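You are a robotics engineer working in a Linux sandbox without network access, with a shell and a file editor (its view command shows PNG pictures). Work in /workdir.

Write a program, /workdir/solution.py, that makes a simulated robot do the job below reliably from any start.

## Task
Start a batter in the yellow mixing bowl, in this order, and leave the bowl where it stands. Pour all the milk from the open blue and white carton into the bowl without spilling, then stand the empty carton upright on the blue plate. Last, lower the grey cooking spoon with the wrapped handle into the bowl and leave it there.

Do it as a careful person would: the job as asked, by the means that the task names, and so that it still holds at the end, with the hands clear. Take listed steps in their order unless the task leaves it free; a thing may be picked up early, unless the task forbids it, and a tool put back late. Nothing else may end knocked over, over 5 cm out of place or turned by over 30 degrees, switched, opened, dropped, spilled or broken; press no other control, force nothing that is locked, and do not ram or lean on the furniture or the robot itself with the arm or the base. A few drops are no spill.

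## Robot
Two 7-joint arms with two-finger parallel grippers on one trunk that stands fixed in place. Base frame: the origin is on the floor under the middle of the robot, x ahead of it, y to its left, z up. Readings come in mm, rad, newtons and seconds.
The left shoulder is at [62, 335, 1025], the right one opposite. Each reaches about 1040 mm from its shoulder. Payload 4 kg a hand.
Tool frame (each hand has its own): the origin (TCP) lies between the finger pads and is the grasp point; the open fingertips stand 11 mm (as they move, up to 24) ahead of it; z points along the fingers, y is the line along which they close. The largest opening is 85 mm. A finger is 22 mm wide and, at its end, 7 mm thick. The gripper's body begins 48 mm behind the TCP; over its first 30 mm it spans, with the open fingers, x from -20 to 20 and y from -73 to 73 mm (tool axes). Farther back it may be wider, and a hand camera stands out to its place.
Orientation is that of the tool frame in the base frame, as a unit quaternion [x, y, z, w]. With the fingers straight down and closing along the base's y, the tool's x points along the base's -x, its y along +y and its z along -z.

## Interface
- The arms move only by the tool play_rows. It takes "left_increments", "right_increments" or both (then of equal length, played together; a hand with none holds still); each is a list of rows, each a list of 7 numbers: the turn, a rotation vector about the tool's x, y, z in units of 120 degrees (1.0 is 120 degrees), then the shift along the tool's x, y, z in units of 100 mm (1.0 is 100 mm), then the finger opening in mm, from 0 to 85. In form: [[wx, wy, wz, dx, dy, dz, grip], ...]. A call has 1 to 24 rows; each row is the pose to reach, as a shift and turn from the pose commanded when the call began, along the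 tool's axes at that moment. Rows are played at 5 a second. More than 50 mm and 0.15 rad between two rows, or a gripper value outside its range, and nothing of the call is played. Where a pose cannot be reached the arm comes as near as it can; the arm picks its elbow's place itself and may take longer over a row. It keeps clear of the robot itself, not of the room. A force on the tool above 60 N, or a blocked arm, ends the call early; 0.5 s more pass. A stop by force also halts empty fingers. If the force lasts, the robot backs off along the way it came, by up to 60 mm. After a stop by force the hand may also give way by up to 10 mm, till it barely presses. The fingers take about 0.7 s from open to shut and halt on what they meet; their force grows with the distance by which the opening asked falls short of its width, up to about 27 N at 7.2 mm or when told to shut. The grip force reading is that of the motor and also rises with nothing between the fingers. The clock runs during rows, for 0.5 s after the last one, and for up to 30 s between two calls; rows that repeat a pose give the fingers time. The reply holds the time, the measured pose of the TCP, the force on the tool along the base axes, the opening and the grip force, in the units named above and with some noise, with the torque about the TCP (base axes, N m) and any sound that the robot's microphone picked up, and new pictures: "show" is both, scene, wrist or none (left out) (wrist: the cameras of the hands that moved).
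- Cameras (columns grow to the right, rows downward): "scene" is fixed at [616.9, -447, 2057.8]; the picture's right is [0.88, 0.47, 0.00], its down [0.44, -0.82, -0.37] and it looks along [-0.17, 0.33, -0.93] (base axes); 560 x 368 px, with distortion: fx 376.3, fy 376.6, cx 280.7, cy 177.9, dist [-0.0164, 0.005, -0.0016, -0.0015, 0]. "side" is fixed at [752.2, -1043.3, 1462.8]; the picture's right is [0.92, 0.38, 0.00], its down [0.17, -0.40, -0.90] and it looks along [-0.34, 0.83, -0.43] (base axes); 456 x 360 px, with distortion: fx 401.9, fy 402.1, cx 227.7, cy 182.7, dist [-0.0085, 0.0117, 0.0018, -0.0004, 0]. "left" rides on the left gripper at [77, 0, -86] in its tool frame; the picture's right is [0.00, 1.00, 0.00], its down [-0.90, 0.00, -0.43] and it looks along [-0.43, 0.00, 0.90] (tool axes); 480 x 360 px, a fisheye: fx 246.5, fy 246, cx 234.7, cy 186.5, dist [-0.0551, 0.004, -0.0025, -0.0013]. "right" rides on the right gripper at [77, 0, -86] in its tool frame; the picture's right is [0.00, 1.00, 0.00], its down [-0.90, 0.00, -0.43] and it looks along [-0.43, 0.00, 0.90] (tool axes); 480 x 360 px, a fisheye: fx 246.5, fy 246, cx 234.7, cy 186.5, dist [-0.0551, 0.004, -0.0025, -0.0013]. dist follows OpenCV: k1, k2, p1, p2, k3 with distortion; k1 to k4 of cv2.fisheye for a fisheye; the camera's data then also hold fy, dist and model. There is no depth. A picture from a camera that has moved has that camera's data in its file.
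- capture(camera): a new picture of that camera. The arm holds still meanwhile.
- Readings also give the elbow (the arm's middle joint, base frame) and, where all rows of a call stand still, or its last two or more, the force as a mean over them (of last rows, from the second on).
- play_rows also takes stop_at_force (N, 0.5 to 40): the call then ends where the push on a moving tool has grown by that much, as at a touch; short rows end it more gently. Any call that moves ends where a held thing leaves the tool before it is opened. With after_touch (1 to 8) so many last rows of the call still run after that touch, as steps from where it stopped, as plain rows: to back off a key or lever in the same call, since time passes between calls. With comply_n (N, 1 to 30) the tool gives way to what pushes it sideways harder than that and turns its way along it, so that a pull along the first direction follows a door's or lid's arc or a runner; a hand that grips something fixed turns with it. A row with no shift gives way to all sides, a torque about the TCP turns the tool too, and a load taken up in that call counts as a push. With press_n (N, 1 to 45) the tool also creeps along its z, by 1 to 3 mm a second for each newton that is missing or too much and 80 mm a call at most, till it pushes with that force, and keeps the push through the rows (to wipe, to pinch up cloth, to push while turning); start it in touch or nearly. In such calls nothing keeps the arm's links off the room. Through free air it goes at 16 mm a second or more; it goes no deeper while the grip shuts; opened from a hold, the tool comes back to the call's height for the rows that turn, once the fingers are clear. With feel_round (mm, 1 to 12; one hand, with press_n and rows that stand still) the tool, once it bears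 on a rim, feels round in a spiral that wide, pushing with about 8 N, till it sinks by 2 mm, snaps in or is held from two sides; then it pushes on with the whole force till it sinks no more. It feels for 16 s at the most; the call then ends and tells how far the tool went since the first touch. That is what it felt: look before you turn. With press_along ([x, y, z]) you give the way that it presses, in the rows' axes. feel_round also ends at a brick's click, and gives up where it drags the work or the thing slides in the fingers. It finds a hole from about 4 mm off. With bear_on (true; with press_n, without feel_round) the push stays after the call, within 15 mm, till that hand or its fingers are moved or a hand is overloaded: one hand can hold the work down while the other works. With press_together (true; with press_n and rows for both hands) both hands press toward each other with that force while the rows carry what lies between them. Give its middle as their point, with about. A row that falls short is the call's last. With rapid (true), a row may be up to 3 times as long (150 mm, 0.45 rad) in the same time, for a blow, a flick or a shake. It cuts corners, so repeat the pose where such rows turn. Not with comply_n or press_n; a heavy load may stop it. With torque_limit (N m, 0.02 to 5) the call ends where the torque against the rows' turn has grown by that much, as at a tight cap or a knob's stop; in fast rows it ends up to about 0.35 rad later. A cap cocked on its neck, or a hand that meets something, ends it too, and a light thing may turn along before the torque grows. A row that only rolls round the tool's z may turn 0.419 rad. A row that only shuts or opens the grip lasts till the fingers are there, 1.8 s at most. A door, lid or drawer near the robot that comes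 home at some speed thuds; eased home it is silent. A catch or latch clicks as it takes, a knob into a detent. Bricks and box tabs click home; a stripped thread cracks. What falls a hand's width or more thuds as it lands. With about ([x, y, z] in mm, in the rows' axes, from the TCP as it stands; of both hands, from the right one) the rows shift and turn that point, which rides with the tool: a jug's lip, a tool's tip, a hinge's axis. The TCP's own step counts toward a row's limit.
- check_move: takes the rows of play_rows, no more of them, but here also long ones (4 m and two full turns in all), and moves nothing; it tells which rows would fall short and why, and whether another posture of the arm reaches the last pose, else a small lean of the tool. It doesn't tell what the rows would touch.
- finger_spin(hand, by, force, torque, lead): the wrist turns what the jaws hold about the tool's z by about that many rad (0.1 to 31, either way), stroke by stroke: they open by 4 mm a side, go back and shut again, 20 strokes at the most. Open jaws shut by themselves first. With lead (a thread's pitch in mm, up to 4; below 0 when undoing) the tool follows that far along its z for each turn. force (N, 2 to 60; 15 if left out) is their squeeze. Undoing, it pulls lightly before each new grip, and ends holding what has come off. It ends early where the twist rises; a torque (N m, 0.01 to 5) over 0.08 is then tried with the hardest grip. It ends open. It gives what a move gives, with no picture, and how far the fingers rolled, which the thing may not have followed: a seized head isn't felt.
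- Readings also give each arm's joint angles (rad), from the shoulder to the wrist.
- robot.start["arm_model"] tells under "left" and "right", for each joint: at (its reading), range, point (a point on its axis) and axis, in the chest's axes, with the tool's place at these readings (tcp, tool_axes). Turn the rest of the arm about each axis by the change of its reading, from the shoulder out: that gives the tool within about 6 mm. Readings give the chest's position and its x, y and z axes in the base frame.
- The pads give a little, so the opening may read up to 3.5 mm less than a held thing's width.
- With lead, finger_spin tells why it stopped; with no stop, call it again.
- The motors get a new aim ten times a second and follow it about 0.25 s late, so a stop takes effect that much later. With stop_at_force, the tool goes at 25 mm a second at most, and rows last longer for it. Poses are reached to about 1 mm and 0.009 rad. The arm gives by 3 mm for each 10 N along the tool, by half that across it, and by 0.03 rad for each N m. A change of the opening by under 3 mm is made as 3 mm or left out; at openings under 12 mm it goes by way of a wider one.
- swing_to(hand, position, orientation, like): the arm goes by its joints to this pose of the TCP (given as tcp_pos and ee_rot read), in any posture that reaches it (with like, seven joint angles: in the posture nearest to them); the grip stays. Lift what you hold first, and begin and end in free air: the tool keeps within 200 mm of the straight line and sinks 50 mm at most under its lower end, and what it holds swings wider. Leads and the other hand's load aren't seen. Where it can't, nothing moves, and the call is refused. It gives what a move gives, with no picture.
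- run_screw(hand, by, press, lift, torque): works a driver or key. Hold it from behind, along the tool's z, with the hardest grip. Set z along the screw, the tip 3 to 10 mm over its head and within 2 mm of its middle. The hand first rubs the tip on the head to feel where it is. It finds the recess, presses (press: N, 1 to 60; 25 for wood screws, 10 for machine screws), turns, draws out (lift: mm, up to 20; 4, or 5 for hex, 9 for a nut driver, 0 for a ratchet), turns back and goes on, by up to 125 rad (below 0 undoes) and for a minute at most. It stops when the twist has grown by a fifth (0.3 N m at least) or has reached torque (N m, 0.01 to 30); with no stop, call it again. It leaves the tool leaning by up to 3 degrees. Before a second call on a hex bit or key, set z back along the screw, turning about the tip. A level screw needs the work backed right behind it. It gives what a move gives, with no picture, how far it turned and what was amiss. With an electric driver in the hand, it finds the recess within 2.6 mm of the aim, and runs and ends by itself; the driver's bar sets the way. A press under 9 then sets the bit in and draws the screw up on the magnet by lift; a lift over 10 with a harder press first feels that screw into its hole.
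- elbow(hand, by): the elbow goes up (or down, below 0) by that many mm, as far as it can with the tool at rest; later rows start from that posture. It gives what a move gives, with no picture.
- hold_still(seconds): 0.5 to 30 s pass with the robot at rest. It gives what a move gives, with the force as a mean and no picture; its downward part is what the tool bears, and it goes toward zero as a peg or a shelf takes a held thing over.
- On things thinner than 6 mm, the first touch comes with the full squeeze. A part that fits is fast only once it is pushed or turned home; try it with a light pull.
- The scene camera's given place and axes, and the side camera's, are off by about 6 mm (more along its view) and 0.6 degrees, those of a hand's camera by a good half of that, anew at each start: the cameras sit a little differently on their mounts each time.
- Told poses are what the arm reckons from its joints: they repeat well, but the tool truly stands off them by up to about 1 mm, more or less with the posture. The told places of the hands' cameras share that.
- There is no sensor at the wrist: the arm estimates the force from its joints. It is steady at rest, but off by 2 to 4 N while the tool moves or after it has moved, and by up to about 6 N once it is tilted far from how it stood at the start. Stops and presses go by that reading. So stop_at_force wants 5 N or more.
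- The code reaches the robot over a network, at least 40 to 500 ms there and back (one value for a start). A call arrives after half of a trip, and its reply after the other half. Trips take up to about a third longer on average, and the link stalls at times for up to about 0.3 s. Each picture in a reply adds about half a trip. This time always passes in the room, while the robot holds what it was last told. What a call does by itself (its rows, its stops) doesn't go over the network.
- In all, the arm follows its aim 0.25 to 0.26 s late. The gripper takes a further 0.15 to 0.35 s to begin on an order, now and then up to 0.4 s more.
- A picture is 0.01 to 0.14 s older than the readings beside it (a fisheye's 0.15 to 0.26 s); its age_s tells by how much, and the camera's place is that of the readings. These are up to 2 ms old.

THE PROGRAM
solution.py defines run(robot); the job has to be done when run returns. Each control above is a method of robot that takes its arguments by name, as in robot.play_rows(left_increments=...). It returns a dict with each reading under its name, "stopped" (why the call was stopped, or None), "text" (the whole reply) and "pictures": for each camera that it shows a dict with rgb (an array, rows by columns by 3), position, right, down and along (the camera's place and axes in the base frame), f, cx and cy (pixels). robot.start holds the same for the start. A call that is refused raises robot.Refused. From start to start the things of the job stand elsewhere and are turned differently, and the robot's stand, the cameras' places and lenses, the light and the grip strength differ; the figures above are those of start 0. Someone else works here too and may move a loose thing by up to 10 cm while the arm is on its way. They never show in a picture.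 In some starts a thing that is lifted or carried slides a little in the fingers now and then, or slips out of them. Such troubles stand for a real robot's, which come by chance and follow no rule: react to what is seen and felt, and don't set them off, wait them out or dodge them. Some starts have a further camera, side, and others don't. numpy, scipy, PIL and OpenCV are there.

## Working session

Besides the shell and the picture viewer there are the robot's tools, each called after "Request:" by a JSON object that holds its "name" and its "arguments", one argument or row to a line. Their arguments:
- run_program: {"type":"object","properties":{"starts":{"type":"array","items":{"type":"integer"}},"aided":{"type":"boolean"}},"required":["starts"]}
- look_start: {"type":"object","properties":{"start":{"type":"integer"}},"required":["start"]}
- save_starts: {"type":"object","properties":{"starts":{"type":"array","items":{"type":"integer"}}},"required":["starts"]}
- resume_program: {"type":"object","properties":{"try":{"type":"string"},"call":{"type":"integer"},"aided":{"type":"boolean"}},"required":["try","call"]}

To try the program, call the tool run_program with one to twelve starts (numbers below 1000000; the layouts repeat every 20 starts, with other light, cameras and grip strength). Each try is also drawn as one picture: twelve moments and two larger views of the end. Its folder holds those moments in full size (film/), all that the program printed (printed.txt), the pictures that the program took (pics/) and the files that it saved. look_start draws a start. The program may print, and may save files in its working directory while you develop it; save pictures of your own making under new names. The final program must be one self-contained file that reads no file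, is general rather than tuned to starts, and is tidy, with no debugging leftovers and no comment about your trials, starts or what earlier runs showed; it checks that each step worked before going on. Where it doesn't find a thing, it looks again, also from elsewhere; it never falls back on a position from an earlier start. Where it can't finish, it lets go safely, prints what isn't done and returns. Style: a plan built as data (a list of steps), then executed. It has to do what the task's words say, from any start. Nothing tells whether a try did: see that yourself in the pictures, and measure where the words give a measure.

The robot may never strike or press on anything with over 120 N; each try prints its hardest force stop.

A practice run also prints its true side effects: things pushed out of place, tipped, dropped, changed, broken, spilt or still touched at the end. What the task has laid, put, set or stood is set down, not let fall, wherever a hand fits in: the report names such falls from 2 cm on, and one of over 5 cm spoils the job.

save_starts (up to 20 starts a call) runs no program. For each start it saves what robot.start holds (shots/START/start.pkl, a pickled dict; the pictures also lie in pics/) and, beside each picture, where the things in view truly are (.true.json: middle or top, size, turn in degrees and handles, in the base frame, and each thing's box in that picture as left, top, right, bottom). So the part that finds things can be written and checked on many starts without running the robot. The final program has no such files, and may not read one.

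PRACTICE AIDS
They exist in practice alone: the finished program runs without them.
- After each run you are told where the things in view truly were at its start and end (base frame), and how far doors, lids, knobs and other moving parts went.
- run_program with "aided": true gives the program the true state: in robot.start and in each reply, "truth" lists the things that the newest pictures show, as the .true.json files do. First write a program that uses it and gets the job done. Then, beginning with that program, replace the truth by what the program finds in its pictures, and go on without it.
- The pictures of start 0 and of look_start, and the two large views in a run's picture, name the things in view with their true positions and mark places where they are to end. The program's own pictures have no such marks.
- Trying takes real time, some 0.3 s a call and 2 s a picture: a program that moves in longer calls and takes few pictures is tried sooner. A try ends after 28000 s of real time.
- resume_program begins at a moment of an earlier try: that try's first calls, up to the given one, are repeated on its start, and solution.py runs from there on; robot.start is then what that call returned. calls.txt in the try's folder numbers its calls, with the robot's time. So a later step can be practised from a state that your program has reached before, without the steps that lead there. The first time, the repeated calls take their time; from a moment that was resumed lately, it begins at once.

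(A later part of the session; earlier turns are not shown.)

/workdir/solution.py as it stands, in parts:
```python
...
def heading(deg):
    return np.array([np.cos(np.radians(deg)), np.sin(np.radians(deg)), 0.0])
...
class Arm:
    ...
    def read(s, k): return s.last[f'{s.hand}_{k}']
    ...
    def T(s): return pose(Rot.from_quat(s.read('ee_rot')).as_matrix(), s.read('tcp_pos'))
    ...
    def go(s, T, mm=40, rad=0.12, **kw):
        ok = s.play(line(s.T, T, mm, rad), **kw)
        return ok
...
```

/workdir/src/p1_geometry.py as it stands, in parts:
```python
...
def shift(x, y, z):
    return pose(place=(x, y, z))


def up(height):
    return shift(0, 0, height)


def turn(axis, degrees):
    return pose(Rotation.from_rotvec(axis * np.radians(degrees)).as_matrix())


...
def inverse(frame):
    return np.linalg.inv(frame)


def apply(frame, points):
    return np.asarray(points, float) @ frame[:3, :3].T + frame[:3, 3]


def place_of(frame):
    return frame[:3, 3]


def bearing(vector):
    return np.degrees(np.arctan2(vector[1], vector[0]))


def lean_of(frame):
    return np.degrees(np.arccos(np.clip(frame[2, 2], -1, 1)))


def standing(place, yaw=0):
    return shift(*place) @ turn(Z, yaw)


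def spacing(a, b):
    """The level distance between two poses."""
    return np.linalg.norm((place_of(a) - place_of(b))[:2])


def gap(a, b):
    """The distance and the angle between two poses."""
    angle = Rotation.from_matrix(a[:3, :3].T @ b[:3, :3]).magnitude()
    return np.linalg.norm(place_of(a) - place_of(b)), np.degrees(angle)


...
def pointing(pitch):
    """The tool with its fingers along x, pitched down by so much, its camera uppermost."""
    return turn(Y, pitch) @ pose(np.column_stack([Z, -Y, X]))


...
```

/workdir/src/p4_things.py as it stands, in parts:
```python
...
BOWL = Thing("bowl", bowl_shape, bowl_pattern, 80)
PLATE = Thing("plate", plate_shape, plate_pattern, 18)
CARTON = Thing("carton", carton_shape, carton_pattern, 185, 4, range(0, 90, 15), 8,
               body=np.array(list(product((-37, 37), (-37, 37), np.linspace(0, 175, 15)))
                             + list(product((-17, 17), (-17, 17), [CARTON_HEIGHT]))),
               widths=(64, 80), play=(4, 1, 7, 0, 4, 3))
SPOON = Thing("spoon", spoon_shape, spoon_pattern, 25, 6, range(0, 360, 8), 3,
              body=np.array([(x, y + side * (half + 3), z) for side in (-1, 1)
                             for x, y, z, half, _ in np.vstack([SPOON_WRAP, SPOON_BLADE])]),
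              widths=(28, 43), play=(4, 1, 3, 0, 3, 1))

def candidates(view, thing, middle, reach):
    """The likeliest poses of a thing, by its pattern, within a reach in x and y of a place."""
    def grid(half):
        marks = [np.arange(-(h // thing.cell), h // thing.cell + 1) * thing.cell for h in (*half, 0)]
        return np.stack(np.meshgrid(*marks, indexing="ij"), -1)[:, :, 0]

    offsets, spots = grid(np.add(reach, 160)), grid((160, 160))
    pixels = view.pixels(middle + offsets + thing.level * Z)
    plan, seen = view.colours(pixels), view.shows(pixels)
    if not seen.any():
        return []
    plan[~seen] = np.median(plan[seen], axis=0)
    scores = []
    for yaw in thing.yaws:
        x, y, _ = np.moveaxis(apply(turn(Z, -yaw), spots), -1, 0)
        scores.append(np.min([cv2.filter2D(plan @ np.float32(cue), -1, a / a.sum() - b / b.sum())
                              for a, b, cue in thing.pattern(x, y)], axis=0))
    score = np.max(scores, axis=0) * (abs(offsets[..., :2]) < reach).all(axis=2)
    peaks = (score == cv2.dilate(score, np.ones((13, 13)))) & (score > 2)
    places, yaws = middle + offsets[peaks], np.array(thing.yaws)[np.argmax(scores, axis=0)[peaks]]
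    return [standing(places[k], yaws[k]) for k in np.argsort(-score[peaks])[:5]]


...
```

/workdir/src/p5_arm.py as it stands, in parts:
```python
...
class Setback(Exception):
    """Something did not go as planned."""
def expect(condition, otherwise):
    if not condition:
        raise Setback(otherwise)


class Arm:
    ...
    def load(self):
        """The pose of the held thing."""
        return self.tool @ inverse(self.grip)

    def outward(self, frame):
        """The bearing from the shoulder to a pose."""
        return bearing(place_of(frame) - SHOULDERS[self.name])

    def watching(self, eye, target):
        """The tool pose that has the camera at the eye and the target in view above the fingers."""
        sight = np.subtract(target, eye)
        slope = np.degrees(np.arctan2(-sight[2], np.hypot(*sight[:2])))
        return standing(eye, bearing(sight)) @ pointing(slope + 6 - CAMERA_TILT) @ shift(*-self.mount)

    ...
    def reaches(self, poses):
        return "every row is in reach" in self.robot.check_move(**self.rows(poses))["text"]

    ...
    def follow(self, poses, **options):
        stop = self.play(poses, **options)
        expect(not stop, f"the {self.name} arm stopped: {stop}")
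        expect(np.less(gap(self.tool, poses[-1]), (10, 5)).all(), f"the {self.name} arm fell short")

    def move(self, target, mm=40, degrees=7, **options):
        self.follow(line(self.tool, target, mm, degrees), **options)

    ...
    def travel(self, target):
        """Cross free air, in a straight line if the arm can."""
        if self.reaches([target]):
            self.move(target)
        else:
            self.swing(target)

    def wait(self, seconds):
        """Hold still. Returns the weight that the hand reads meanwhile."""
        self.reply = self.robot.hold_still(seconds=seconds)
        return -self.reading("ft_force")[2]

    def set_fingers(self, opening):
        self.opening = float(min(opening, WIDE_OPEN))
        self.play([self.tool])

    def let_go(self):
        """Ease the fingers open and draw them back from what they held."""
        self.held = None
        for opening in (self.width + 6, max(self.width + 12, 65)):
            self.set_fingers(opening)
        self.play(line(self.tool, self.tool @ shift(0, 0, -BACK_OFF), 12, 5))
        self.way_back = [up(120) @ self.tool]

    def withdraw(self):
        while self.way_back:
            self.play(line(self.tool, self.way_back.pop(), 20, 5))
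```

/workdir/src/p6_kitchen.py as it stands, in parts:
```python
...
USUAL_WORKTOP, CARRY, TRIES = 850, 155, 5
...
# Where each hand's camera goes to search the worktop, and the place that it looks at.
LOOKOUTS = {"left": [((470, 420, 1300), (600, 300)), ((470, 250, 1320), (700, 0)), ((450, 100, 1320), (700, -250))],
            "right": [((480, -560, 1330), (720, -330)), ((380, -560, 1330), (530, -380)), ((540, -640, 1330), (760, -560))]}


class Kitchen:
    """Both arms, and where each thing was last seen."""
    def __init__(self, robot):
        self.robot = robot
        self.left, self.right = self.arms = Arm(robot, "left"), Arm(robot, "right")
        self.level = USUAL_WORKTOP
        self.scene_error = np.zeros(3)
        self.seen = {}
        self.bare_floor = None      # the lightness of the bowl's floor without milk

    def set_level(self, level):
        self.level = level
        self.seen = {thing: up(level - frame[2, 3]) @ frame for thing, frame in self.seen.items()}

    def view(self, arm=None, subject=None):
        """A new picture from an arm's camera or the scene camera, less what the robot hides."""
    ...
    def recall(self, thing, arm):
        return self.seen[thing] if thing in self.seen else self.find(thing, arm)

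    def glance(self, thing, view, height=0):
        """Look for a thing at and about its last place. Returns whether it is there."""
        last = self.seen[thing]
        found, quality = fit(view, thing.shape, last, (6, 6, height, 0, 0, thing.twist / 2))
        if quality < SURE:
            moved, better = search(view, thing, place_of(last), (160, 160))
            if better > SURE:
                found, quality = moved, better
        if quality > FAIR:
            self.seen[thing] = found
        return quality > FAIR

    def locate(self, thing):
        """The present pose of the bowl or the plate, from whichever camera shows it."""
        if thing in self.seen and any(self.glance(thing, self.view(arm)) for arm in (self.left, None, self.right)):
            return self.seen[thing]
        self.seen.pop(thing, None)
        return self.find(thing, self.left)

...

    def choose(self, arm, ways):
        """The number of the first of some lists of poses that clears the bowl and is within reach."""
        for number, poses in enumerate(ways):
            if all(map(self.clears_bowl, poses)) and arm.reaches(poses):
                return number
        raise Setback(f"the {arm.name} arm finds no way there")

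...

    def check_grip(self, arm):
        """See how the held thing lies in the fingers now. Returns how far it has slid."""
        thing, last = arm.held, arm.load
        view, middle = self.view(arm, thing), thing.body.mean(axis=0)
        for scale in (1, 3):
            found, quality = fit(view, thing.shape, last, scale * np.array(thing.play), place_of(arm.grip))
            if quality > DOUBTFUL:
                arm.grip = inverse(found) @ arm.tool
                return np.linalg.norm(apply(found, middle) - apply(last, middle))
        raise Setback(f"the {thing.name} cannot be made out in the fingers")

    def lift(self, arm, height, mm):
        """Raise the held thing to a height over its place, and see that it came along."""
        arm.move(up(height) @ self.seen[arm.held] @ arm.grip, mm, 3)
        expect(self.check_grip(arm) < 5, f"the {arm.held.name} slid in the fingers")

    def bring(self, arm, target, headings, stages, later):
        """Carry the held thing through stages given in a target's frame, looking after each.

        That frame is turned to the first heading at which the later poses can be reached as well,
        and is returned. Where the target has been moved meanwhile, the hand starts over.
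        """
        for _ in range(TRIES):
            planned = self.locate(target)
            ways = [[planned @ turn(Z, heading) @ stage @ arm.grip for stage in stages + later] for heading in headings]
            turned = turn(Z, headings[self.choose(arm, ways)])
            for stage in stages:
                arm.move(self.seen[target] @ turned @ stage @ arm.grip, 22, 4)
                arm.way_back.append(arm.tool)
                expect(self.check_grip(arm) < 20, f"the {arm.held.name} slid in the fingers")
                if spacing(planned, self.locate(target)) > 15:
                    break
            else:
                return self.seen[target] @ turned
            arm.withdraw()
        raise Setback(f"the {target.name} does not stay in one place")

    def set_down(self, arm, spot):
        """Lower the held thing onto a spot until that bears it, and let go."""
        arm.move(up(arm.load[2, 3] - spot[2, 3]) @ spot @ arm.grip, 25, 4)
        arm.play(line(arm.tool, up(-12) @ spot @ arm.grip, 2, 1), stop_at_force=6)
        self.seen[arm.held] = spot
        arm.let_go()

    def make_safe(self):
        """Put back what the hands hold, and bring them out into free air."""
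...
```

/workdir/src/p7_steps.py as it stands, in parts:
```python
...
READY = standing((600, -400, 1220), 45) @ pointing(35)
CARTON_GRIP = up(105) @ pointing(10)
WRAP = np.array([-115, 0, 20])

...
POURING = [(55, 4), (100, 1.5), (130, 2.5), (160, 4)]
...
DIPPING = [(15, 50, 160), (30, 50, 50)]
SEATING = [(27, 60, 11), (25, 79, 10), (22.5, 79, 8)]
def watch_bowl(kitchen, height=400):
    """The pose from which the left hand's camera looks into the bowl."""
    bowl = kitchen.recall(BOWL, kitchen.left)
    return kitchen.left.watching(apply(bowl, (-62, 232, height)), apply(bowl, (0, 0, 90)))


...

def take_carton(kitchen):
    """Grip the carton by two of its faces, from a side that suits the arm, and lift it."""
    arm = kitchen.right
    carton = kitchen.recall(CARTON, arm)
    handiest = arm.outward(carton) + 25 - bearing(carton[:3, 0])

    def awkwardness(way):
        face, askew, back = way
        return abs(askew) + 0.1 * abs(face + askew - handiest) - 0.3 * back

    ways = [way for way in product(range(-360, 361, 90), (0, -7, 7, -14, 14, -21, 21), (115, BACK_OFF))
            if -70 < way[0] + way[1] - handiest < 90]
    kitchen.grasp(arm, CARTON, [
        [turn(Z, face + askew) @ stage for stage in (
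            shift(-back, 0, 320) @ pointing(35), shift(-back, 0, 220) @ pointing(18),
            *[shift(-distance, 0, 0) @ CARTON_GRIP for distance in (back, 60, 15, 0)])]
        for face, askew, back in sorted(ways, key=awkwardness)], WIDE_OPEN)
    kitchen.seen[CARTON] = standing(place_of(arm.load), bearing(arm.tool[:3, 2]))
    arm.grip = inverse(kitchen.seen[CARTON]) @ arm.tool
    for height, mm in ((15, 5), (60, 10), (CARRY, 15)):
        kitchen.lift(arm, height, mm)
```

```bash
cd /workdir; python - <<'E'
s=open('src/p6_kitchen.py').read()
s=s.replace('''LOOKOUTS = {"left": [((470, 420, 1300), (600, 300)), ((470, 250, 1320), (700, 0)), ((450, 100, 1320), (700, -250))],
            "right": [((480, -560, 1330), (720, -330)), ((380, -560, 1330), (530, -380)), ((540, -640, 1330), (760, -560))]}''',
'''LOOKOUTS = {
    "left": [((520, 480, 1320), (600, 280)), ((470, 300, 1370), (720, 0)), ((450, 130, 1370), (700, -250))],
    "right": [((520, -560, 1350), (760, -300)), ((420, -620, 1350), (540, -380)), ((560, -680, 1350), (760, -520))],
}''')
s=s.replace('''                found, quality = moved, better
''','''                found, quality = facing(thing, moved, yaw_of(last)), better
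''')
s=s.replace('''        self.seen.pop(thing, None)
''','')
a=s.index('    def choose'); b=s.index('    def check_grip')
s=s[:a]+'''    def choose(self, arm, ways, poses):
        """The first way whose tool poses clear the bowl and are within the arm's reach."""
        for way in ways:
            if all(map(self.clears_bowl, poses(way))) and arm.reaches(poses(way)):
                return way
        raise Setback(f"the {arm.name} arm finds no way there")

    def grasp(self, arm, thing, ways, opening):
        """Close in on a thing, looking before each stage, and shut the fingers on it.

        A way is the thing's frame and the tool's poses in it, from the first look to the grip.
        """
        self.seen[thing], stages = self.choose(
            arm, ways, lambda way: [way[0] @ stage for stage in (*way[1], up(CARRY) @ way[1][-1])])
        arm.opening = WIDE_OPEN
        arm.move(self.seen[thing] @ stages[0])
        arm.opening = opening
        for stage in stages[1:]:
            last, first_look = self.seen[thing], not arm.way_back
            if not self.glance(thing, self.view(arm), height=2 * (thing is CARTON and stage is stages[-1])):
                del self.seen[thing]
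                raise Setback(f"the {thing.name} is not where it was")
            expect(np.less(gap(last, self.seen[thing]), (35 if first_look else 15, 12)).all(),
                   f"the {thing.name} has been moved")
            arm.way_back.append(arm.tool)
            arm.move(self.seen[thing] @ stage, 25, **({} if first_look else {"stop_at_force": 10}))
        arm.set_fingers(0)
        arm.way_back.clear()
        expect(thing.widths[0] < arm.width < thing.widths[1], f"the fingers did not shut on the {thing.name}")
        arm.held, arm.grip = thing, inverse(self.seen[thing]) @ arm.tool
        self.check_grip(arm)
        self.seen[thing] = standing((*arm.load[:2, 3], self.seen[thing][2, 3]), yaw_of(arm.load))

'''+s[b:]
s=s.replace('''            ways = [[planned @ turn(Z, heading) @ stage @ arm.grip for stage in stages + later] for heading in headings]
            turned = turn(Z, headings[self.choose(arm, ways)])
''','''            turned = self.choose(arm, [turn(Z, heading) for heading in headings],
                                 lambda way: [planned @ way @ stage @ arm.grip for stage in stages + later])
''')
open('src/p6_kitchen.py','w').write(s)

s=open('src/p1_geometry.py').read()
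s=s.replace('''def lean_of''','''def yaw_of(frame):
    return bearing(frame[:3, 0])


def lean_of''')
open('src/p1_geometry.py','w').write(s)

s=open('src/p4_things.py').read()
s=s.replace('''def candidates(''','''def facing(thing, frame, heading):
    """Of the frames that tell the same pose of a symmetric thing, the one nearest to a heading."""
    period = thing.yaws.stop
    return frame @ turn(Z, period * round((heading - yaw_of(frame)) / period))


def candidates(''')
open('src/p4_things.py','w').write(s)

s=open('src/p7_steps.py').read()
a=s.index('def take_carton')
s=s[:a].replace('WRAP = np.array([-115, 0, 20])','WRAP = shift(-115, 0, 26)       # where the spoon is held')+'''def take_carton(kitchen):
    """Grip the carton by two of its faces, from a side that suits the arm, and lift it."""
    arm = kitchen.right
    carton = kitchen.recall(CARTON, arm)
    handiest = arm.outward(carton) + 25
    ways = []
    for side, askew, back in product((0, 90, -90), (0, -7, 7, -14, 14, -21, 21), (115, BACK_OFF)):
        frame = facing(CARTON, carton, handiest + side)
        off = (yaw_of(frame) + askew - handiest + 180) % 360 - 180
        stages = [shift(-back, 0, 320) @ pointing(35), shift(-back, 0, 220) @ pointing(18),
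                  *[shift(-distance, 0, 0) @ CARTON_GRIP for distance in (back, 60, 15, 0)]]
        if -70 < off < 90:
            ways.append((abs(askew) + 0.1 * abs(off) - 0.3 * back, frame, turn(Z, askew) @ np.array(stages)))
    kitchen.grasp(arm, CARTON, [(frame, list(stages)) for _, frame, stages in sorted(ways, key=lambda way: way[0])], WIDE_OPEN)
    if not kitchen.poured:
        kitchen.set_level(kitchen.seen[CARTON][2, 3])
    for height, mm in ((15, 5), (60, 10), (CARRY, 15)):
        kitchen.lift(arm, height, mm)


def squared(arm):
    """The carton's pose in a frame at its foot that faces the way of the fingers."""
    return turn(Z, -bearing(arm.grip[:3, 2]))


def tilted(arm, tilt):
    """The carton's pose in the bowl's frame at a tilt, with its lip as low as is safe."""
    short_of_middle = np.interp(tilt, (40, 90, 130, 180), (65, 55, 30, -10))
    carton = shift(0, -short_of_middle, 0) @ turn(X, -tilt) @ shift(0, -17, -CARTON_HEIGHT) @ squared(arm)
    points = np.vstack([apply(carton, CARTON.body), apply(carton @ arm.grip, HAND)])
    least = np.interp(np.hypot(*points.T[:2]), (80, 105, 165, 230), (125, 135, 135, 30))
    return up((least - points[:, 2]).max() + np.interp(tilt, (0, 40), (20, 0))) @ carton


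def pour_milk(kitchen):
    """Turn the carton over above the bowl, slowly while the milk runs, until it has drained."""
    arm = kitchen.right
    kitchen.left.travel(watch_bowl(kitchen))
    bowl = kitchen.bring(arm, BOWL, (65, 80, 50, 95, 35), [tilted(arm, 0), tilted(arm, 35)],
                         [tilted(arm, tilt) for tilt in (80, 120, 160)])
    tilt = 35
    for end, step in POURING:
        poses = [bowl @ tilted(arm, t) @ arm.grip for t in np.linspace(tilt, end, round((end - tilt) / step) + 1)]
        arm.way_back += poses[:-1:4]
        arm.follow(poses[1:])
        tilt = end
    weights = [arm.wait(1.5), arm.wait(1.5)]
    while weights[-2] - weights[-1] > 0.2:
        weights.append(arm.wait(1.5))
    arm.follow([bowl @ tilted(arm, t) @ arm.grip for t in range(tilt - 5, -1, -5)])
    arm.way_back.clear()
    expect(floor_lightness(kitchen) > kitchen.bare_floor + 10, "no milk shows in the bowl")
    kitchen.poured = True


def stand_carton(kitchen):
    """Set the carton down in the middle of the plate, and see that it stands there."""
    arm, left = kitchen.right, kitchen.left
    kitchen.check_grip(arm)
    left.travel(left.watching(left.eye, place_of(kitchen.recall(PLATE, left))))
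    handiest = arm.outward(kitchen.seen[PLATE]) + 25
    headings = [handiest + off for off in sorted(range(-60, 81, 10), key=abs)]
    on_plate = up(PLATE_FLOOR) @ squared(arm)
    plate = kitchen.bring(arm, PLATE, headings, [up(CARRY - PLATE_FLOOR) @ on_plate, up(25) @ on_plate],
                          [shift(-back, 0, height) @ on_plate for back, height in ((0, 0), (BACK_OFF, 15), (BACK_OFF, 135))])
    kitchen.set_down(arm, plate @ on_plate)
    carton, quality = fit(kitchen.view(arm), carton_shape, kitchen.seen.pop(CARTON), (5, 5, 2, 1.5, 1.5, 5))
    expect(quality > FAIR and lean_of(carton) < 6, "the carton does not stand where it was put")
    kitchen.seen[CARTON] = standing(place_of(carton), yaw_of(carton))
    arm.withdraw()
    arm.travel(READY)
    expect(spacing(carton, kitchen.locate(PLATE)) < 35, "the carton is not in the middle of the plate")


def take_spoon(kitchen):
    """Grip the spoon by its wrap from above, turn its head out from under the bowl's rim, and lift it."""
    arm = kitchen.left
    bowl = kitchen.locate(BOWL)
    spoon = kitchen.recall(SPOON, arm)
    stages = [shift(ahead, 0, height) @ pointing(80) for ahead, height in ((55, 200), (0, 90), (0, 30), (0, 0))]
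    kitchen.grasp(arm, SPOON, [(spoon, [up(0.35 * abs(lean)) @ WRAP @ turn(X, lean) @ stage for stage in stages])
                               for lean in (0, 12, -12, 24, -24)], 65)
    kitchen.lift(arm, 12, 4)
    for angle in sorted(range(-40, 41, 5), key=abs):
        spoon = kitchen.seen[SPOON] @ WRAP @ turn(Z, angle) @ inverse(WRAP)
        if np.hypot(*apply(inverse(bowl) @ spoon, SPOON.body).T[:2]).min() > BOWL_RADIUS + 12:
            kitchen.seen[SPOON] = spoon
            break
    for height, mm in ((20, 10), (60, 10), (CARRY, 18)):
        kitchen.lift(arm, height, mm)


def dipped(pitch, reach, height):
    """The spoon's pose in the bowl's frame."""
    return shift(reach, 0, height) @ turn(Y, pitch) @ shift(-161, 0, -1)


def lay_spoon(kitchen):
    """Lower the spoon's head into the milk and rest its handle on the rim before letting go."""
    arm = kitchen.left
    seating = [dipped(*stage) for stage in SEATING]
    bowl = kitchen.bring(arm, BOWL, (-90, -75, -105, -60, -120, -45), [dipped(*stage) for stage in DIPPING], seating)
    for stage, mm in zip(seating, (6, 3, 2)):
        arm.move(bowl @ stage @ arm.grip, mm, 1)
    arm.wait(3)
    resting = arm.load
    del kitchen.seen[SPOON]
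    arm.let_go()
    arm.withdraw()
    arm.opening = WIDE_OPEN
    arm.travel(arm.watching(apply(bowl, (-210, -160, 430)), apply(bowl, (-70, 0, 90))))
    for _ in range(3):
        spoon, quality = fit(kitchen.view(arm), spoon_shape, resting, (4, 3, 3, 0, 3, 2), (-75, 0, 22))
        arm.wait(0.5)
    tip = apply(inverse(bowl) @ spoon, (161, 0, 1))
    expect(quality > FAIR and np.hypot(*tip[:2]) < 110 and tip[2] < 70, "the spoon does not lie in the bowl")


@dataclass
class Step:
    goal: str
    action: Callable
    again: Callable = None      # what has to be done anew before another try


PLAN = [
    Step("find the bowl", survey),
    Step("take the carton", take_carton),
    Step("pour the milk into the bowl", pour_milk, again=take_carton),
    Step("stand the carton on the plate", stand_carton, again=take_carton),
    Step("take the spoon", take_spoon),
    Step("lower the spoon into the bowl", lay_spoon, again=take_spoon),
]


def carry_out(kitchen, step):
    """Try a step until it works. Returns whether it did."""
    for attempt in range(TRIES):
        try:
            if attempt and step.again:
                step.again(kitchen)
            step.action(kitchen)
            return True
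        except (Setback, kitchen.robot.Refused) as trouble:
            print(f"Trying to {step.goal}: {trouble}.")
        try:
            kitchen.make_safe()
        except (Setback, kitchen.robot.Refused) as trouble:
            print(f"Clearing the hands: {trouble}.")
    return False


def run(robot):
    kitchen = Kitchen(robot)
    for number, step in enumerate(PLAN):
        if not carry_out(kitchen, step):
            print("Not done: " + "; ".join(left.goal for left in PLAN[number:]) + ".")
            return
    print("The milk and the spoon are in the bowl, and the carton stands on the plate.")
'''
open('src/p7_steps.py','w').write(s)
s=open('src/p6_kitchen.py').read()
s=s.replace('''without milk
''','''without milk
        self.poured = False
''',1)
open('src/p6_kitchen.py','w').write(s)
E
cat > dev/trace.py <<'E'


# ======== development only: records what the program sees ========
import pickle, sys, time as _time
_LOG, _K, _S = [], {}, {'t': 0.0, 'kitchen': None}
np.set_printoptions(precision=1, suppress=True, linewidth=200)
def _who(depth=2):
    f = sys._getframe(depth); names = []
    while f and len(names) < 8:
        n = f.f_code.co_name
        if n in ('carry_out',): break
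        if not n.startswith('<') and not n.startswith('_') and n not in ('play', 'follow', 'move', 'view'): names.append(n)
        f = f.f_back
    return '/'.join(names[::-1])
class _Robot:
    def __init__(s, r): s._r = r; s.start = r.start; s.Refused = r.Refused; s._note(r.start)
    def _note(s, r):
        _S['t'] = r.get('time', _S['t'])
        th = {t['name'].split()[-1]: t for t in r.get('truth', []) or []}
        th = {k: t for k, t in th.items() if k in ('carton', 'bowl', 'plate', 'spoon')}
        held = [a.held.name for a in _S['kitchen'].arms if a.held] if _S['kitchen'] else []
        for k, t in th.items():
            if k in _K and k not in held and np.linalg.norm(np.subtract(t['centre'], _K[k]['centre'])) > 3:
                print('      TRUTH moved', k, _K[k]['centre'], _K[k]['yaw'], '->', t['centre'], t['yaw'], t['tilt'])
            _K[k] = t
        return th
    def capture(s, camera):
        r = s._r.capture(camera=camera); th = s._note(r); k = _S['kitchen']
        p = dict(r['pictures'][camera]); p['rgb'] = cv2.imencode('.png', p['rgb'])[1]
        arm = k.right if camera == 'right' else k.left
        _LOG.append(dict(tag=_who(), cam=camera, pic=p, truth=th, T=arm.tool, w=arm.width, hand=arm.name, mount=arm.mount, t=_S['t'],
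                         tools=[a.tool for a in k.arms], held=[(a.held.name, a.load) for a in k.arms if a.held], seen={t.name: f for t, f in k.seen.items()}))
        _S['cam'] = camera
        return r
    def check_move(s, **kw):
        r = s._r.check_move(**kw)
        if 'every row is in reach' not in r['text']: print('      no reach', _who(), r['text'][:90].replace('\n', ' '))
        return r
    def __getattr__(s, name):
        def call(**kw):
            r = getattr(s._r, name)(**kw); s._note(r)
            h = kw.get('hand') or ('left' if 'left_increments' in kw else 'right' if 'right_increments' in kw else 'left' if _S['kitchen'].poured else 'right')
            print(f"{_S['t']:6.1f} {_who()} {name[:5]} {h[0]} {np.round(r[h + '_tcp_pos']).astype(int)} w{r[h + '_grip_width']} F{r[h + '_ft_force']}", ('STOP ' + r['stopped'][:60]) if r['stopped'] else '', r[h + '_joint angles'] if name == 'swing_to' else '', [l for l in r['text'].split('\n') if 'sound' in l or 'heard' in l] or '')
            return r
        return call
_fit, _search, _run, _init, _floor = fit, search, run, Kitchen.__init__, floor_lightness
def _report(kind, name, F, q):
    o = ''
    if F is not None:
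        c = apply(F, (0, 0, {'carton': 98.3, 'spoon': 18, 'bowl': 56.4, 'plate': 10}[name]))
        o = f'{c} yaw {yaw_of(F):.0f} lean {lean_of(F):.1f}'
        if name in _K and _LOG and name in _LOG[-1]['truth']: o += f" ERR {c - _K[name]['centre']} true yaw {_K[name]['yaw']} tilt {_K[name]['tilt']}"
    if _LOG: _LOG[-1].setdefault('fits', []).append((name, F, q))
    print(f"       #{len(_LOG) - 1} {_who(3)} {_S.get('cam')} {kind} {name} q{q:.2f} {o}")
def fit(view, shape, *a, **k):
    F, q = _fit(view, shape, *a, **k)
    if not _S.get('searching') and shape is not finger_shape: _report('fit', shape.__name__[:-6], F, q)
    return F, q
def search(view, thing, *a):
    _S['searching'] = True; F, q = _search(view, thing, *a); _S['searching'] = False
    _report('search', thing.name, F, q); return F, q
def floor_lightness(k):
    v = _floor(k); print('       floor', round(float(v), 1), 'level', round(k.level, 1), 'scene error', k.scene_error); return v
def _kinit(s, robot): _init(s, robot); _S['kitchen'] = s
Kitchen.__init__ = _kinit
def run(robot):
    try: _run(_Robot(robot))
    finally: pickle.dump(_LOG, open('log.pkl', 'wb'))
E
cat > dev/mk.sh <<'E'
cd /workdir; cat src/p[1-7]*.py > final.py
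if [ "$1" = clean ]; then cp final.py solution.py; else cat final.py dev/trace.py > solution.py; fi
python -c "import solution" && wc -l final.py
E
bash dev/mk.sh; python -m pyflakes final.py 2>&1 | head
```

```text
1112 final.py
python3.13: No module named pyflakes
```

```bash
cd /workdir; wc -l src/*.py; cat src/p1_geometry.py src/p2_camera.py src/p3_shapes.py
```

```text
   99 src/p1_geometry.py
  141 src/p2_camera.py
  137 src/p3_shapes.py
   91 src/p4_things.py
  126 src/p5_arm.py
  143 src/p6_job.py
  170 src/p6_kitchen.py
  205 src/p7_steps.py
 1112 total
"""Pour the milk into the bowl, stand the carton on the plate, lay the spoon in the bowl.

Lengths are in mm and angles in degrees. A pose is a 4 x 4 matrix in the base frame.
A thing's own frame has its origin at the level that the thing stands on, with z up.
"""
from dataclasses import dataclass
from itertools import product
from typing import Callable

import cv2
import numpy as np
from scipy.ndimage import gaussian_filter1d
from scipy.spatial.transform import Rotation

X, Y, Z = np.eye(3)


# ---------------------------------------------------------------- geometry

def pose(axes=np.eye(3), place=(0, 0, 0)):
    result = np.eye(4)
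    result[:3, :3], result[:3, 3] = axes, place
    return result


def shift(x, y, z):
    return pose(place=(x, y, z))


def up(height):
    return shift(0, 0, height)


def turn(axis, degrees):
    return pose(Rotation.from_rotvec(axis * np.radians(degrees)).as_matrix())


def nudge(step):
    """The pose of a shift (first three numbers) and a rotation vector (last three)."""
    return pose(Rotation.from_rotvec(np.radians(step[3:])).as_matrix(), step[:3])


def inverse(frame):
    return np.linalg.inv(frame)


def apply(frame, points):
    return np.asarray(points, float) @ frame[:3, :3].T + frame[:3, 3]


def place_of(frame):
    return frame[:3, 3]


def bearing(vector):
    return np.degrees(np.arctan2(vector[1], vector[0]))


def yaw_of(frame):
    return bearing(frame[:3, 0])


def lean_of(frame):
    return np.degrees(np.arccos(np.clip(frame[2, 2], -1, 1)))


def standing(place, yaw=0):
    return shift(*place) @ turn(Z, yaw)


def spacing(a, b):
    """The level distance between two poses."""
    return np.linalg.norm((place_of(a) - place_of(b))[:2])


def gap(a, b):
    """The distance and the angle between two poses."""
    angle = Rotation.from_matrix(a[:3, :3].T @ b[:3, :3]).magnitude()
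    return np.linalg.norm(place_of(a) - place_of(b)), np.degrees(angle)


def line(a, b, mm, degrees):
    """Even steps from one pose to another."""
    distance, angle = gap(a, b)
    count = max(1, int(np.ceil(max(distance / mm, angle / degrees))))
    spin = Rotation.from_matrix(a[:3, :3].T @ b[:3, :3]).as_rotvec()
    return [pose(a[:3, :3] @ Rotation.from_rotvec(spin * t).as_matrix(),
                 place_of(a) * (1 - t) + place_of(b) * t)
            for t in np.arange(1, count + 1) / count]


def pointing(pitch):
    """The tool with its fingers along x, pitched down by so much, its camera uppermost."""
    return turn(Y, pitch) @ pose(np.column_stack([Z, -Y, X]))


def ring(radius, height, count=36):
    angle = np.linspace(0, 2 * np.pi, count + 1)
    return np.column_stack([radius * np.cos(angle), radius * np.sin(angle), np.full(count + 1, height)])


# ---------------------------------------------------------------- pictures

SURE, FAIR, DOUBTFUL = 0.68, 0.58, 0.42     # grades of a fit's quality


class View:
    """A picture in Lab colours, with its camera model and the part of it that shows the room."""

    def __init__(self, picture, eye=None):
        self.lab = cv2.cvtColor(picture["rgb"].astype(np.float32) / 255, cv2.COLOR_RGB2Lab)
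        self.eye = np.array(picture["position"] if eye is None else eye, float)
        self.axes = Rotation.from_matrix([picture[k] for k in ("right", "down", "along")]).as_matrix()
        self.focal = np.array([picture["f"], picture.get("fy", picture["f"])])
        self.centre = np.array([picture["cx"], picture["cy"]])
        self.fisheye = picture.get("model") == "fisheye"
        self.dist = np.pad(np.array(picture.get("dist", []), float), (0, 5))
        self.clear = cv2.erode((picture["rgb"].max(axis=2) > 3).astype(np.float32), np.ones((5, 5)))

    def pixels(self, points):
        x, y, z = np.moveaxis((np.asarray(points, float) - self.eye) @ self.axes.T, -1, 0)
        k = self.dist
        if self.fisheye:
            radius = np.maximum(np.hypot(x, y), 1e-9)
            t = np.minimum(np.arctan2(radius, z), 1.5)
            gain = t * np.polyval([k[3], k[2], k[1], k[0], 1], t * t) / radius
            u, v = x * gain, y * gain
        else:
            x, y = x / np.maximum(z, 1), y / np.maximum(z, 1)
            r2 = np.minimum(x * x + y * y, 2)
            gain = np.polyval([k[4], k[1], k[0], 1], r2)
            u = x * gain + 2 * k[2] * x * y + k[3] * (r2 + 2 * x * x)
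            v = y * gain + 2 * k[3] * x * y + k[2] * (r2 + 2 * y * y)
        return np.stack([u, v], -1) * self.focal + self.centre

    def colours(self, pixels):
        return self.sample(self.lab, pixels, cv2.BORDER_REPLICATE)

    def shows(self, pixels):
        return self.sample(self.clear, pixels, cv2.BORDER_CONSTANT) > 0.99

    def hide(self, points):
        """Leave out what lies within the outline of these points."""
        ahead = points[(points - self.eye) @ self.axes[2] > 0]
        if len(ahead):
            cv2.fillConvexPoly(self.clear, cv2.convexHull(self.pixels(ahead).astype(np.int32)), 0)

    @staticmethod
    def sample(image, pixels, border):
        grid = np.asarray(pixels, np.float32).reshape(len(pixels), -1, 2)
        values = cv2.remap(image, grid, None, cv2.INTER_LINEAR, borderMode=border)
        return values.reshape(np.shape(pixels)[:-1] + image.shape[2:])


def edge_evidence(view, frame, edges, steps):
    """Look across each visible edge of a shape for the step of colour that belongs there.

    Returns the evidence (0 to 1) at half-unit offsets, and how many units each edge moves
    under each of the steps. A unit is a pixel, or more where a thing is seen from close by.
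    """
    along = np.linspace(0.1, 0.9, 5)[:, None]
    points = edges[:, None, 0] * (1 - along) + edges[:, None, 1] * along
    pixels = view.pixels(apply(frame, points))
    tangent = pixels[:, -1] - pixels[:, 0]
    length = np.linalg.norm(tangent, axis=1)
    seen = view.shows(pixels).all(axis=1) & (length > 0.5)
    if seen.sum() < 8:
        return None, None
    edges, middle, pixels = edges[seen], points[seen, 2], pixels[seen]
    normal = tangent[seen, ::-1] * (-1, 1) / length[seen, None]
    inward = view.pixels(apply(frame, middle + 0.05 * (edges[:, 2] - middle))) - pixels[:, 2]
    normal *= np.where((inward * normal).sum(axis=1) < 0, -1, 1)[:, None]
    unit = np.maximum(1, 0.6 * view.focal[0] / np.linalg.norm(apply(frame, middle) - view.eye, axis=1))
    moved = [view.pixels(apply(frame @ nudge(step / 20), middle)) - pixels[:, 2] for step in steps]
    slopes = 20 * np.einsum("kni,ni->nk", moved, normal) / unit[:, None]

    reach = int(np.clip(3.5 * np.linalg.norm(slopes, axis=1).max(), 6, 50))
    offsets = np.arange(-2 * reach - 2, 2 * reach + 3) / 2
    across = offsets[:, None] * (normal * unit[:, None])[:, None, None]
    profile = gaussian_filter1d(view.colours(pixels[:, :, None] + across).mean(axis=1), 1, axis=1)
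    change = profile[:, 4:] - profile[:, :-4]
    cue = edges[:, None, 3]
    strength = np.where(cue.any(axis=2), np.maximum((change * cue).sum(axis=2), 0),
                        np.linalg.norm(change * (1, 2, 2), axis=2))
    return strength / (strength + 8), slopes


def best_alignment(evidence, slopes, random):
    """Search, from coarse to fine, for the mix of steps that puts most edges on evidence."""
    count, size = slopes.shape
    middle = evidence.shape[1] // 2
    best, scatter = np.zeros(size), np.eye(size)
    for _ in range(6):
        mixes = best + random.standard_normal((2500, size)) @ scatter.T
        blur = np.clip(0.4 * np.median(np.linalg.norm(slopes @ scatter, axis=1)), 0.5, 3)
        sharp = gaussian_filter1d(evidence, blur, axis=1) - gaussian_filter1d(evidence, 8, axis=1) / 2
        index = np.clip(np.rint(2 * mixes @ slopes.T).astype(int) + middle, 0, 2 * middle)
        score = sharp[np.arange(count), index].mean(axis=1) - 0.004 * (mixes ** 2).sum(axis=1)
        elite = mixes[np.argsort(-score)[:40]]
        best = elite[:4].mean(axis=0)
        scatter = np.linalg.cholesky(np.atleast_2d(np.cov(elite.T)) + 0.06 * scatter @ scatter.T)
    return best


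def nearest_alignment(evidence, slopes, random):
    """The mix of steps that draws the edges onto the peaks of evidence next to them."""
    offset, weight = nearest_peaks(evidence)
    weighted = slopes.T * weight / (1 + offset ** 2)
    return np.linalg.solve(weighted @ slopes + 0.02 * np.eye(slopes.shape[1]), weighted @ offset)


def nearest_peaks(evidence):
    """Each edge's offset to the strongest peak within two units, and that peak's height."""
    middle = evidence.shape[1] // 2
    near = evidence[:, middle - 5:middle + 6]
    peaks = np.where((near[:, 1:-1] >= near[:, :-2]) & (near[:, 1:-1] >= near[:, 2:]), near[:, 1:-1], 0)
    rows, index = np.arange(len(near)), peaks.argmax(axis=1)
    before, top, after = (near[rows, index + k] for k in range(3))
    fine = np.clip((after - before) / 2 / np.maximum(2 * top - before - after, 1e-6), -0.5, 0.5)
    return (index - 4 + fine) / 2, peaks[rows, index]


def fit(view, shape, frame, spread, pivot=(0, 0, 0)):
    """Move a shape until its edges lie on those in the picture.

    spread tells how unsure the pose is: three shifts, and three turns about the pivot, all in
    the thing's own axes. Returns the pose and the share of its edges that the picture bears out.
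    """
    random = np.random.default_rng(0)
    steps = np.diag(np.array(spread, float))[np.nonzero(spread)]
    centred = frame @ shift(*pivot)
    for scale, align in [(1, best_alignment), (0.3, best_alignment)] + [(0.3, nearest_alignment)] * 3:
        parts = shape(apply(inverse(centred), view.eye) + pivot)
        parts[:, :3] -= pivot
        evidence, slopes = edge_evidence(view, centred, parts, steps * scale)
        if evidence is None:
            return frame, 0.0
        centred = centred @ nudge(align(evidence, slopes, random) @ steps * scale)
    offset, weight = nearest_peaks(evidence)
    return centred @ inverse(shift(*pivot)), float(np.mean((np.abs(offset) < 1.25) & (weight > 0.3)))


# ---------------------------------------------------------------- shapes
# A shape gives the edges that are seen from an eye in its own frame. An edge is four vectors:
# its start, its end, a point on its inner side, and how that side differs in Lab colour.

BOWL_RADIUS, BOWL_HEIGHT, CARTON_HEIGHT, PLATE_FLOOR = 140, 113, 197, 7
ANY, LIGHTER, DARKER = (0, 0, 0), (1, 0, 0), (-1, 0, 0)
YELLOWER, BLUER, CREAMIER = (0, 0, 1), (0, 0, -1.5), (0.2, 0, 3)


def edges(path, inner, cue):
    path = np.asarray(path, float)
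    return np.stack(np.broadcast_arrays(path[:-1], path[1:], inner, cue), axis=1)


def straight(start, end, count, inner, cue):
    return edges(np.linspace(start, end, count + 1), inner, cue)


def finger_shape(eye):
    """The pads of the wide open gripper, in the tool frame."""
    parts = []
    for s in (-1, 1):
        pad, strip, back = s * 42.5, s * 44.15, s * 49.35
        parts += [straight((11, strip, -24), (11, strip, 9), 4, (11, back, -8), LIGHTER),
                  straight((11, back, -24), (11, back, -4), 2, (11, pad, -14), LIGHTER),
                  straight((-11, pad, -24), (-11, pad, 8), 4, (0, pad, -8), DARKER),
                  straight((-8, pad, 11), (8, pad, 11), 3, (0, pad, 0), DARKER),
                  straight((11, s * 45, -26), (11, s * 49, -26), 1, (11, s * 47, 0), LIGHTER),
                  straight((-11, pad, -26), (-11, s * 45, -26), 1, (0, s * 44, -26), DARKER)]
    return np.concatenate(parts)


def hand_blocks(opening):
    """The corners of the parts of the gripper that its own camera sees, in the tool frame."""
    pad, tip = opening / 2, 12 + 13 * np.sqrt(max(0, 1 - opening / 85))
    blocks = [[(x, s * y, z) for s in (-1, 1) for x, y, z in ((12, 21, -46), (20, 45, -60), (50, 45, -95))]]
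    for s in (-1, 1):
        blocks.append([(x, s * y, z) for x in (-12, 12) for y in (pad - 0.5, pad + 11) for z in (tip - 40, tip)])
        blocks.append([(18, s * y, z) for y, z in ((pad - 1, tip - 38), (pad + 25, tip - 39), (8, -72), (60, -72))])
    return blocks


def rounded_square(half, corner, height):
    angle = np.radians([quarter + a for quarter in (0, 90, 180, 270) for a in (0.1, 22.5, 45, 67.5, 89.9)])
    way = np.column_stack([np.cos(angle), np.sin(angle)])
    return np.column_stack([np.sign(way) * (half - corner) + corner * way, np.full(len(way), height)])


def loop(corners, step):
    """About even steps round a polygon."""
    path = np.vstack([corners, corners[0]])
    run = np.r_[0, np.cumsum(np.linalg.norm(np.diff(path, axis=0), axis=1))]
    marks = np.linspace(0, run[-1], round(run[-1] / step))
    return np.column_stack([np.interp(marks, run, path[:, k]) for k in range(3)])


def outline(bodies, eye, step):
    """The edges round some convex bodies taken together, as seen from the eye."""
    axes = Rotation.align_vectors([Z], [bodies[0].mean(axis=0) - eye])[0].as_matrix()

    def flat(points):
        seen = (points - eye) @ axes.T
        return (1000 * seen[:, :2] / np.maximum(seen[:, 2:], 1)).astype(np.float32)

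    hulls = [body[cv2.convexHull(flat(body), returnPoints=False).ravel()] for body in bodies]
    kept = []
    for hull in hulls:
        others = [flat(other) for other in hulls if other is not hull]
        parts = edges(loop(hull, step), hull.mean(axis=0), ANY)
        kept += [part for part, middle in zip(parts, flat(parts[:, :2].mean(axis=1)))
                 if all(cv2.pointPolygonTest(other, middle.tolist(), False) < 0 for other in others)]
    return np.array(kept)


def bowl_shape(eye):
    """The rim, the top of the yellow wall, and the foot of that wall on the far side."""
    def within(parts, radius, height):
        point = parts[:, :2].mean(axis=1)
        crossing = point + (eye - point) * (height - point[:, 2:]) / (eye[2] - point[:, 2:])
        return np.linalg.norm(crossing[:, :2], axis=1) < radius

    top = edges(ring(123, 96.5, 48), (0, 0, 96.5), YELLOWER)
    foot = ring(84.5, 30, 24)
    foot = edges(foot, foot[1:] * (2, 2, 3), YELLOWER)
    lip = edges(ring(126.5, 105, 48), (0, 0, 105), YELLOWER)
    rim = np.vstack([ring(BOWL_RADIUS, 110, 48), ring(137, 114, 48), ring(139, 107, 48)])
    open_top = within(top, 126.5, 105)
    return np.concatenate([top[open_top], lip[~open_top], foot[within(foot, 105, 80)], outline([rim], eye, 20)])


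def plate_shape(eye):
    return edges(ring(100, 21, 48), (0, 0, 21), BLUER)


CARTON_BODY = np.vstack([rounded_square(33.5, 10, 2.5), rounded_square(33.5, 10, 168.5),
                         rounded_square(31, 8.5, 176), ring(17.5, 184, 20)])
CARTON_NECK = np.vstack([ring(17, 182, 20), ring(17, CARTON_HEIGHT, 20)])


def carton_shape(eye):
    """The outline, the line where the print ends under the white top, and the mouth."""
    label = edges(loop(rounded_square(33.5, 10, 166.3), 7), (0, 0, 300), LIGHTER)
    sight = eye - label[:, 0]
    facing = np.cross(label[:, 1] - label[:, 0], Z) / 7
    parts = [outline([CARTON_BODY, CARTON_NECK], eye, 8),
             label[(facing * sight).sum(axis=1) > 0.25 * np.linalg.norm(sight, axis=1)]]
    if eye[2] - CARTON_HEIGHT > 0.3 * np.linalg.norm(eye[:2]):
        parts.append(edges(ring(15.5, CARTON_HEIGHT, 12), (0, 0, CARTON_HEIGHT), DARKER))
    return np.concatenate(parts)


# The spoon as it lies, its head toward x. Each section: x, y, z, half width, half thickness.
SPOON_WRAP = np.array([(-164, -3, 12, 12, 10), (-150, -2, 14, 17, 14), (-120, -1, 19, 18, 15), (-86, 0, 24, 16, 15)])
SPOON_BLADE = np.array([(-76, 0.5, 24, 11.3, 5), (-55, 1, 28, 10.7, 5), (-20, 1.5, 32.5, 9.8, 5), (15, 1.5, 30, 8.8, 5),
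                        (42, 0.5, 21, 8, 4), (57, -1.5, 16, 8.5, 4), (72, -1.5, 12, 17, 3), (90, -1, 10, 26, 3),
                        (110, -1, 9, 31, 3), (130, -2, 8, 29, 3), (150, -4, 6, 19, 2), (161, -4, 5, 6, 2)])


def flanks(sections, eye, cue):
    """The two sides of a long body with oval sections, as seen from the eye."""
    marks = np.linspace(sections[0, 0], sections[-1, 0], int(np.ptp(sections[:, 0]) / 7))
    sections = np.column_stack([np.interp(marks, sections[:, 0], column) for column in sections.T])
    middle, half = sections[:, :3], sections[:, 2:] * (0, 1, 1)
    across = np.cross(np.gradient(middle, axis=0), eye - middle) * half
    reach = half * across / np.linalg.norm(across, axis=1, keepdims=True)
    return np.concatenate([edges(middle + side * reach, middle[1:], cue) for side in (-1, 1)])


def spoon_shape(eye):
    """The flanks of the wrap, the shaft and the head, and the line where the wrap begins."""
    angle = np.arctan2(eye[2] - 22, eye[1]) + np.linspace(-0.6, 0.6, 9)
    wide, thick = (10.5, 5) if eye[0] > -79 else (17, 15)
    collar = np.column_stack([np.full(9, -79), wide * np.cos(angle), 22 + thick * np.sin(angle)])
    return np.concatenate([flanks(SPOON_WRAP, eye, ANY), flanks(SPOON_BLADE, eye, DARKER),
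                           edges(collar, collar[1:] - X, CREAMIER)])
```

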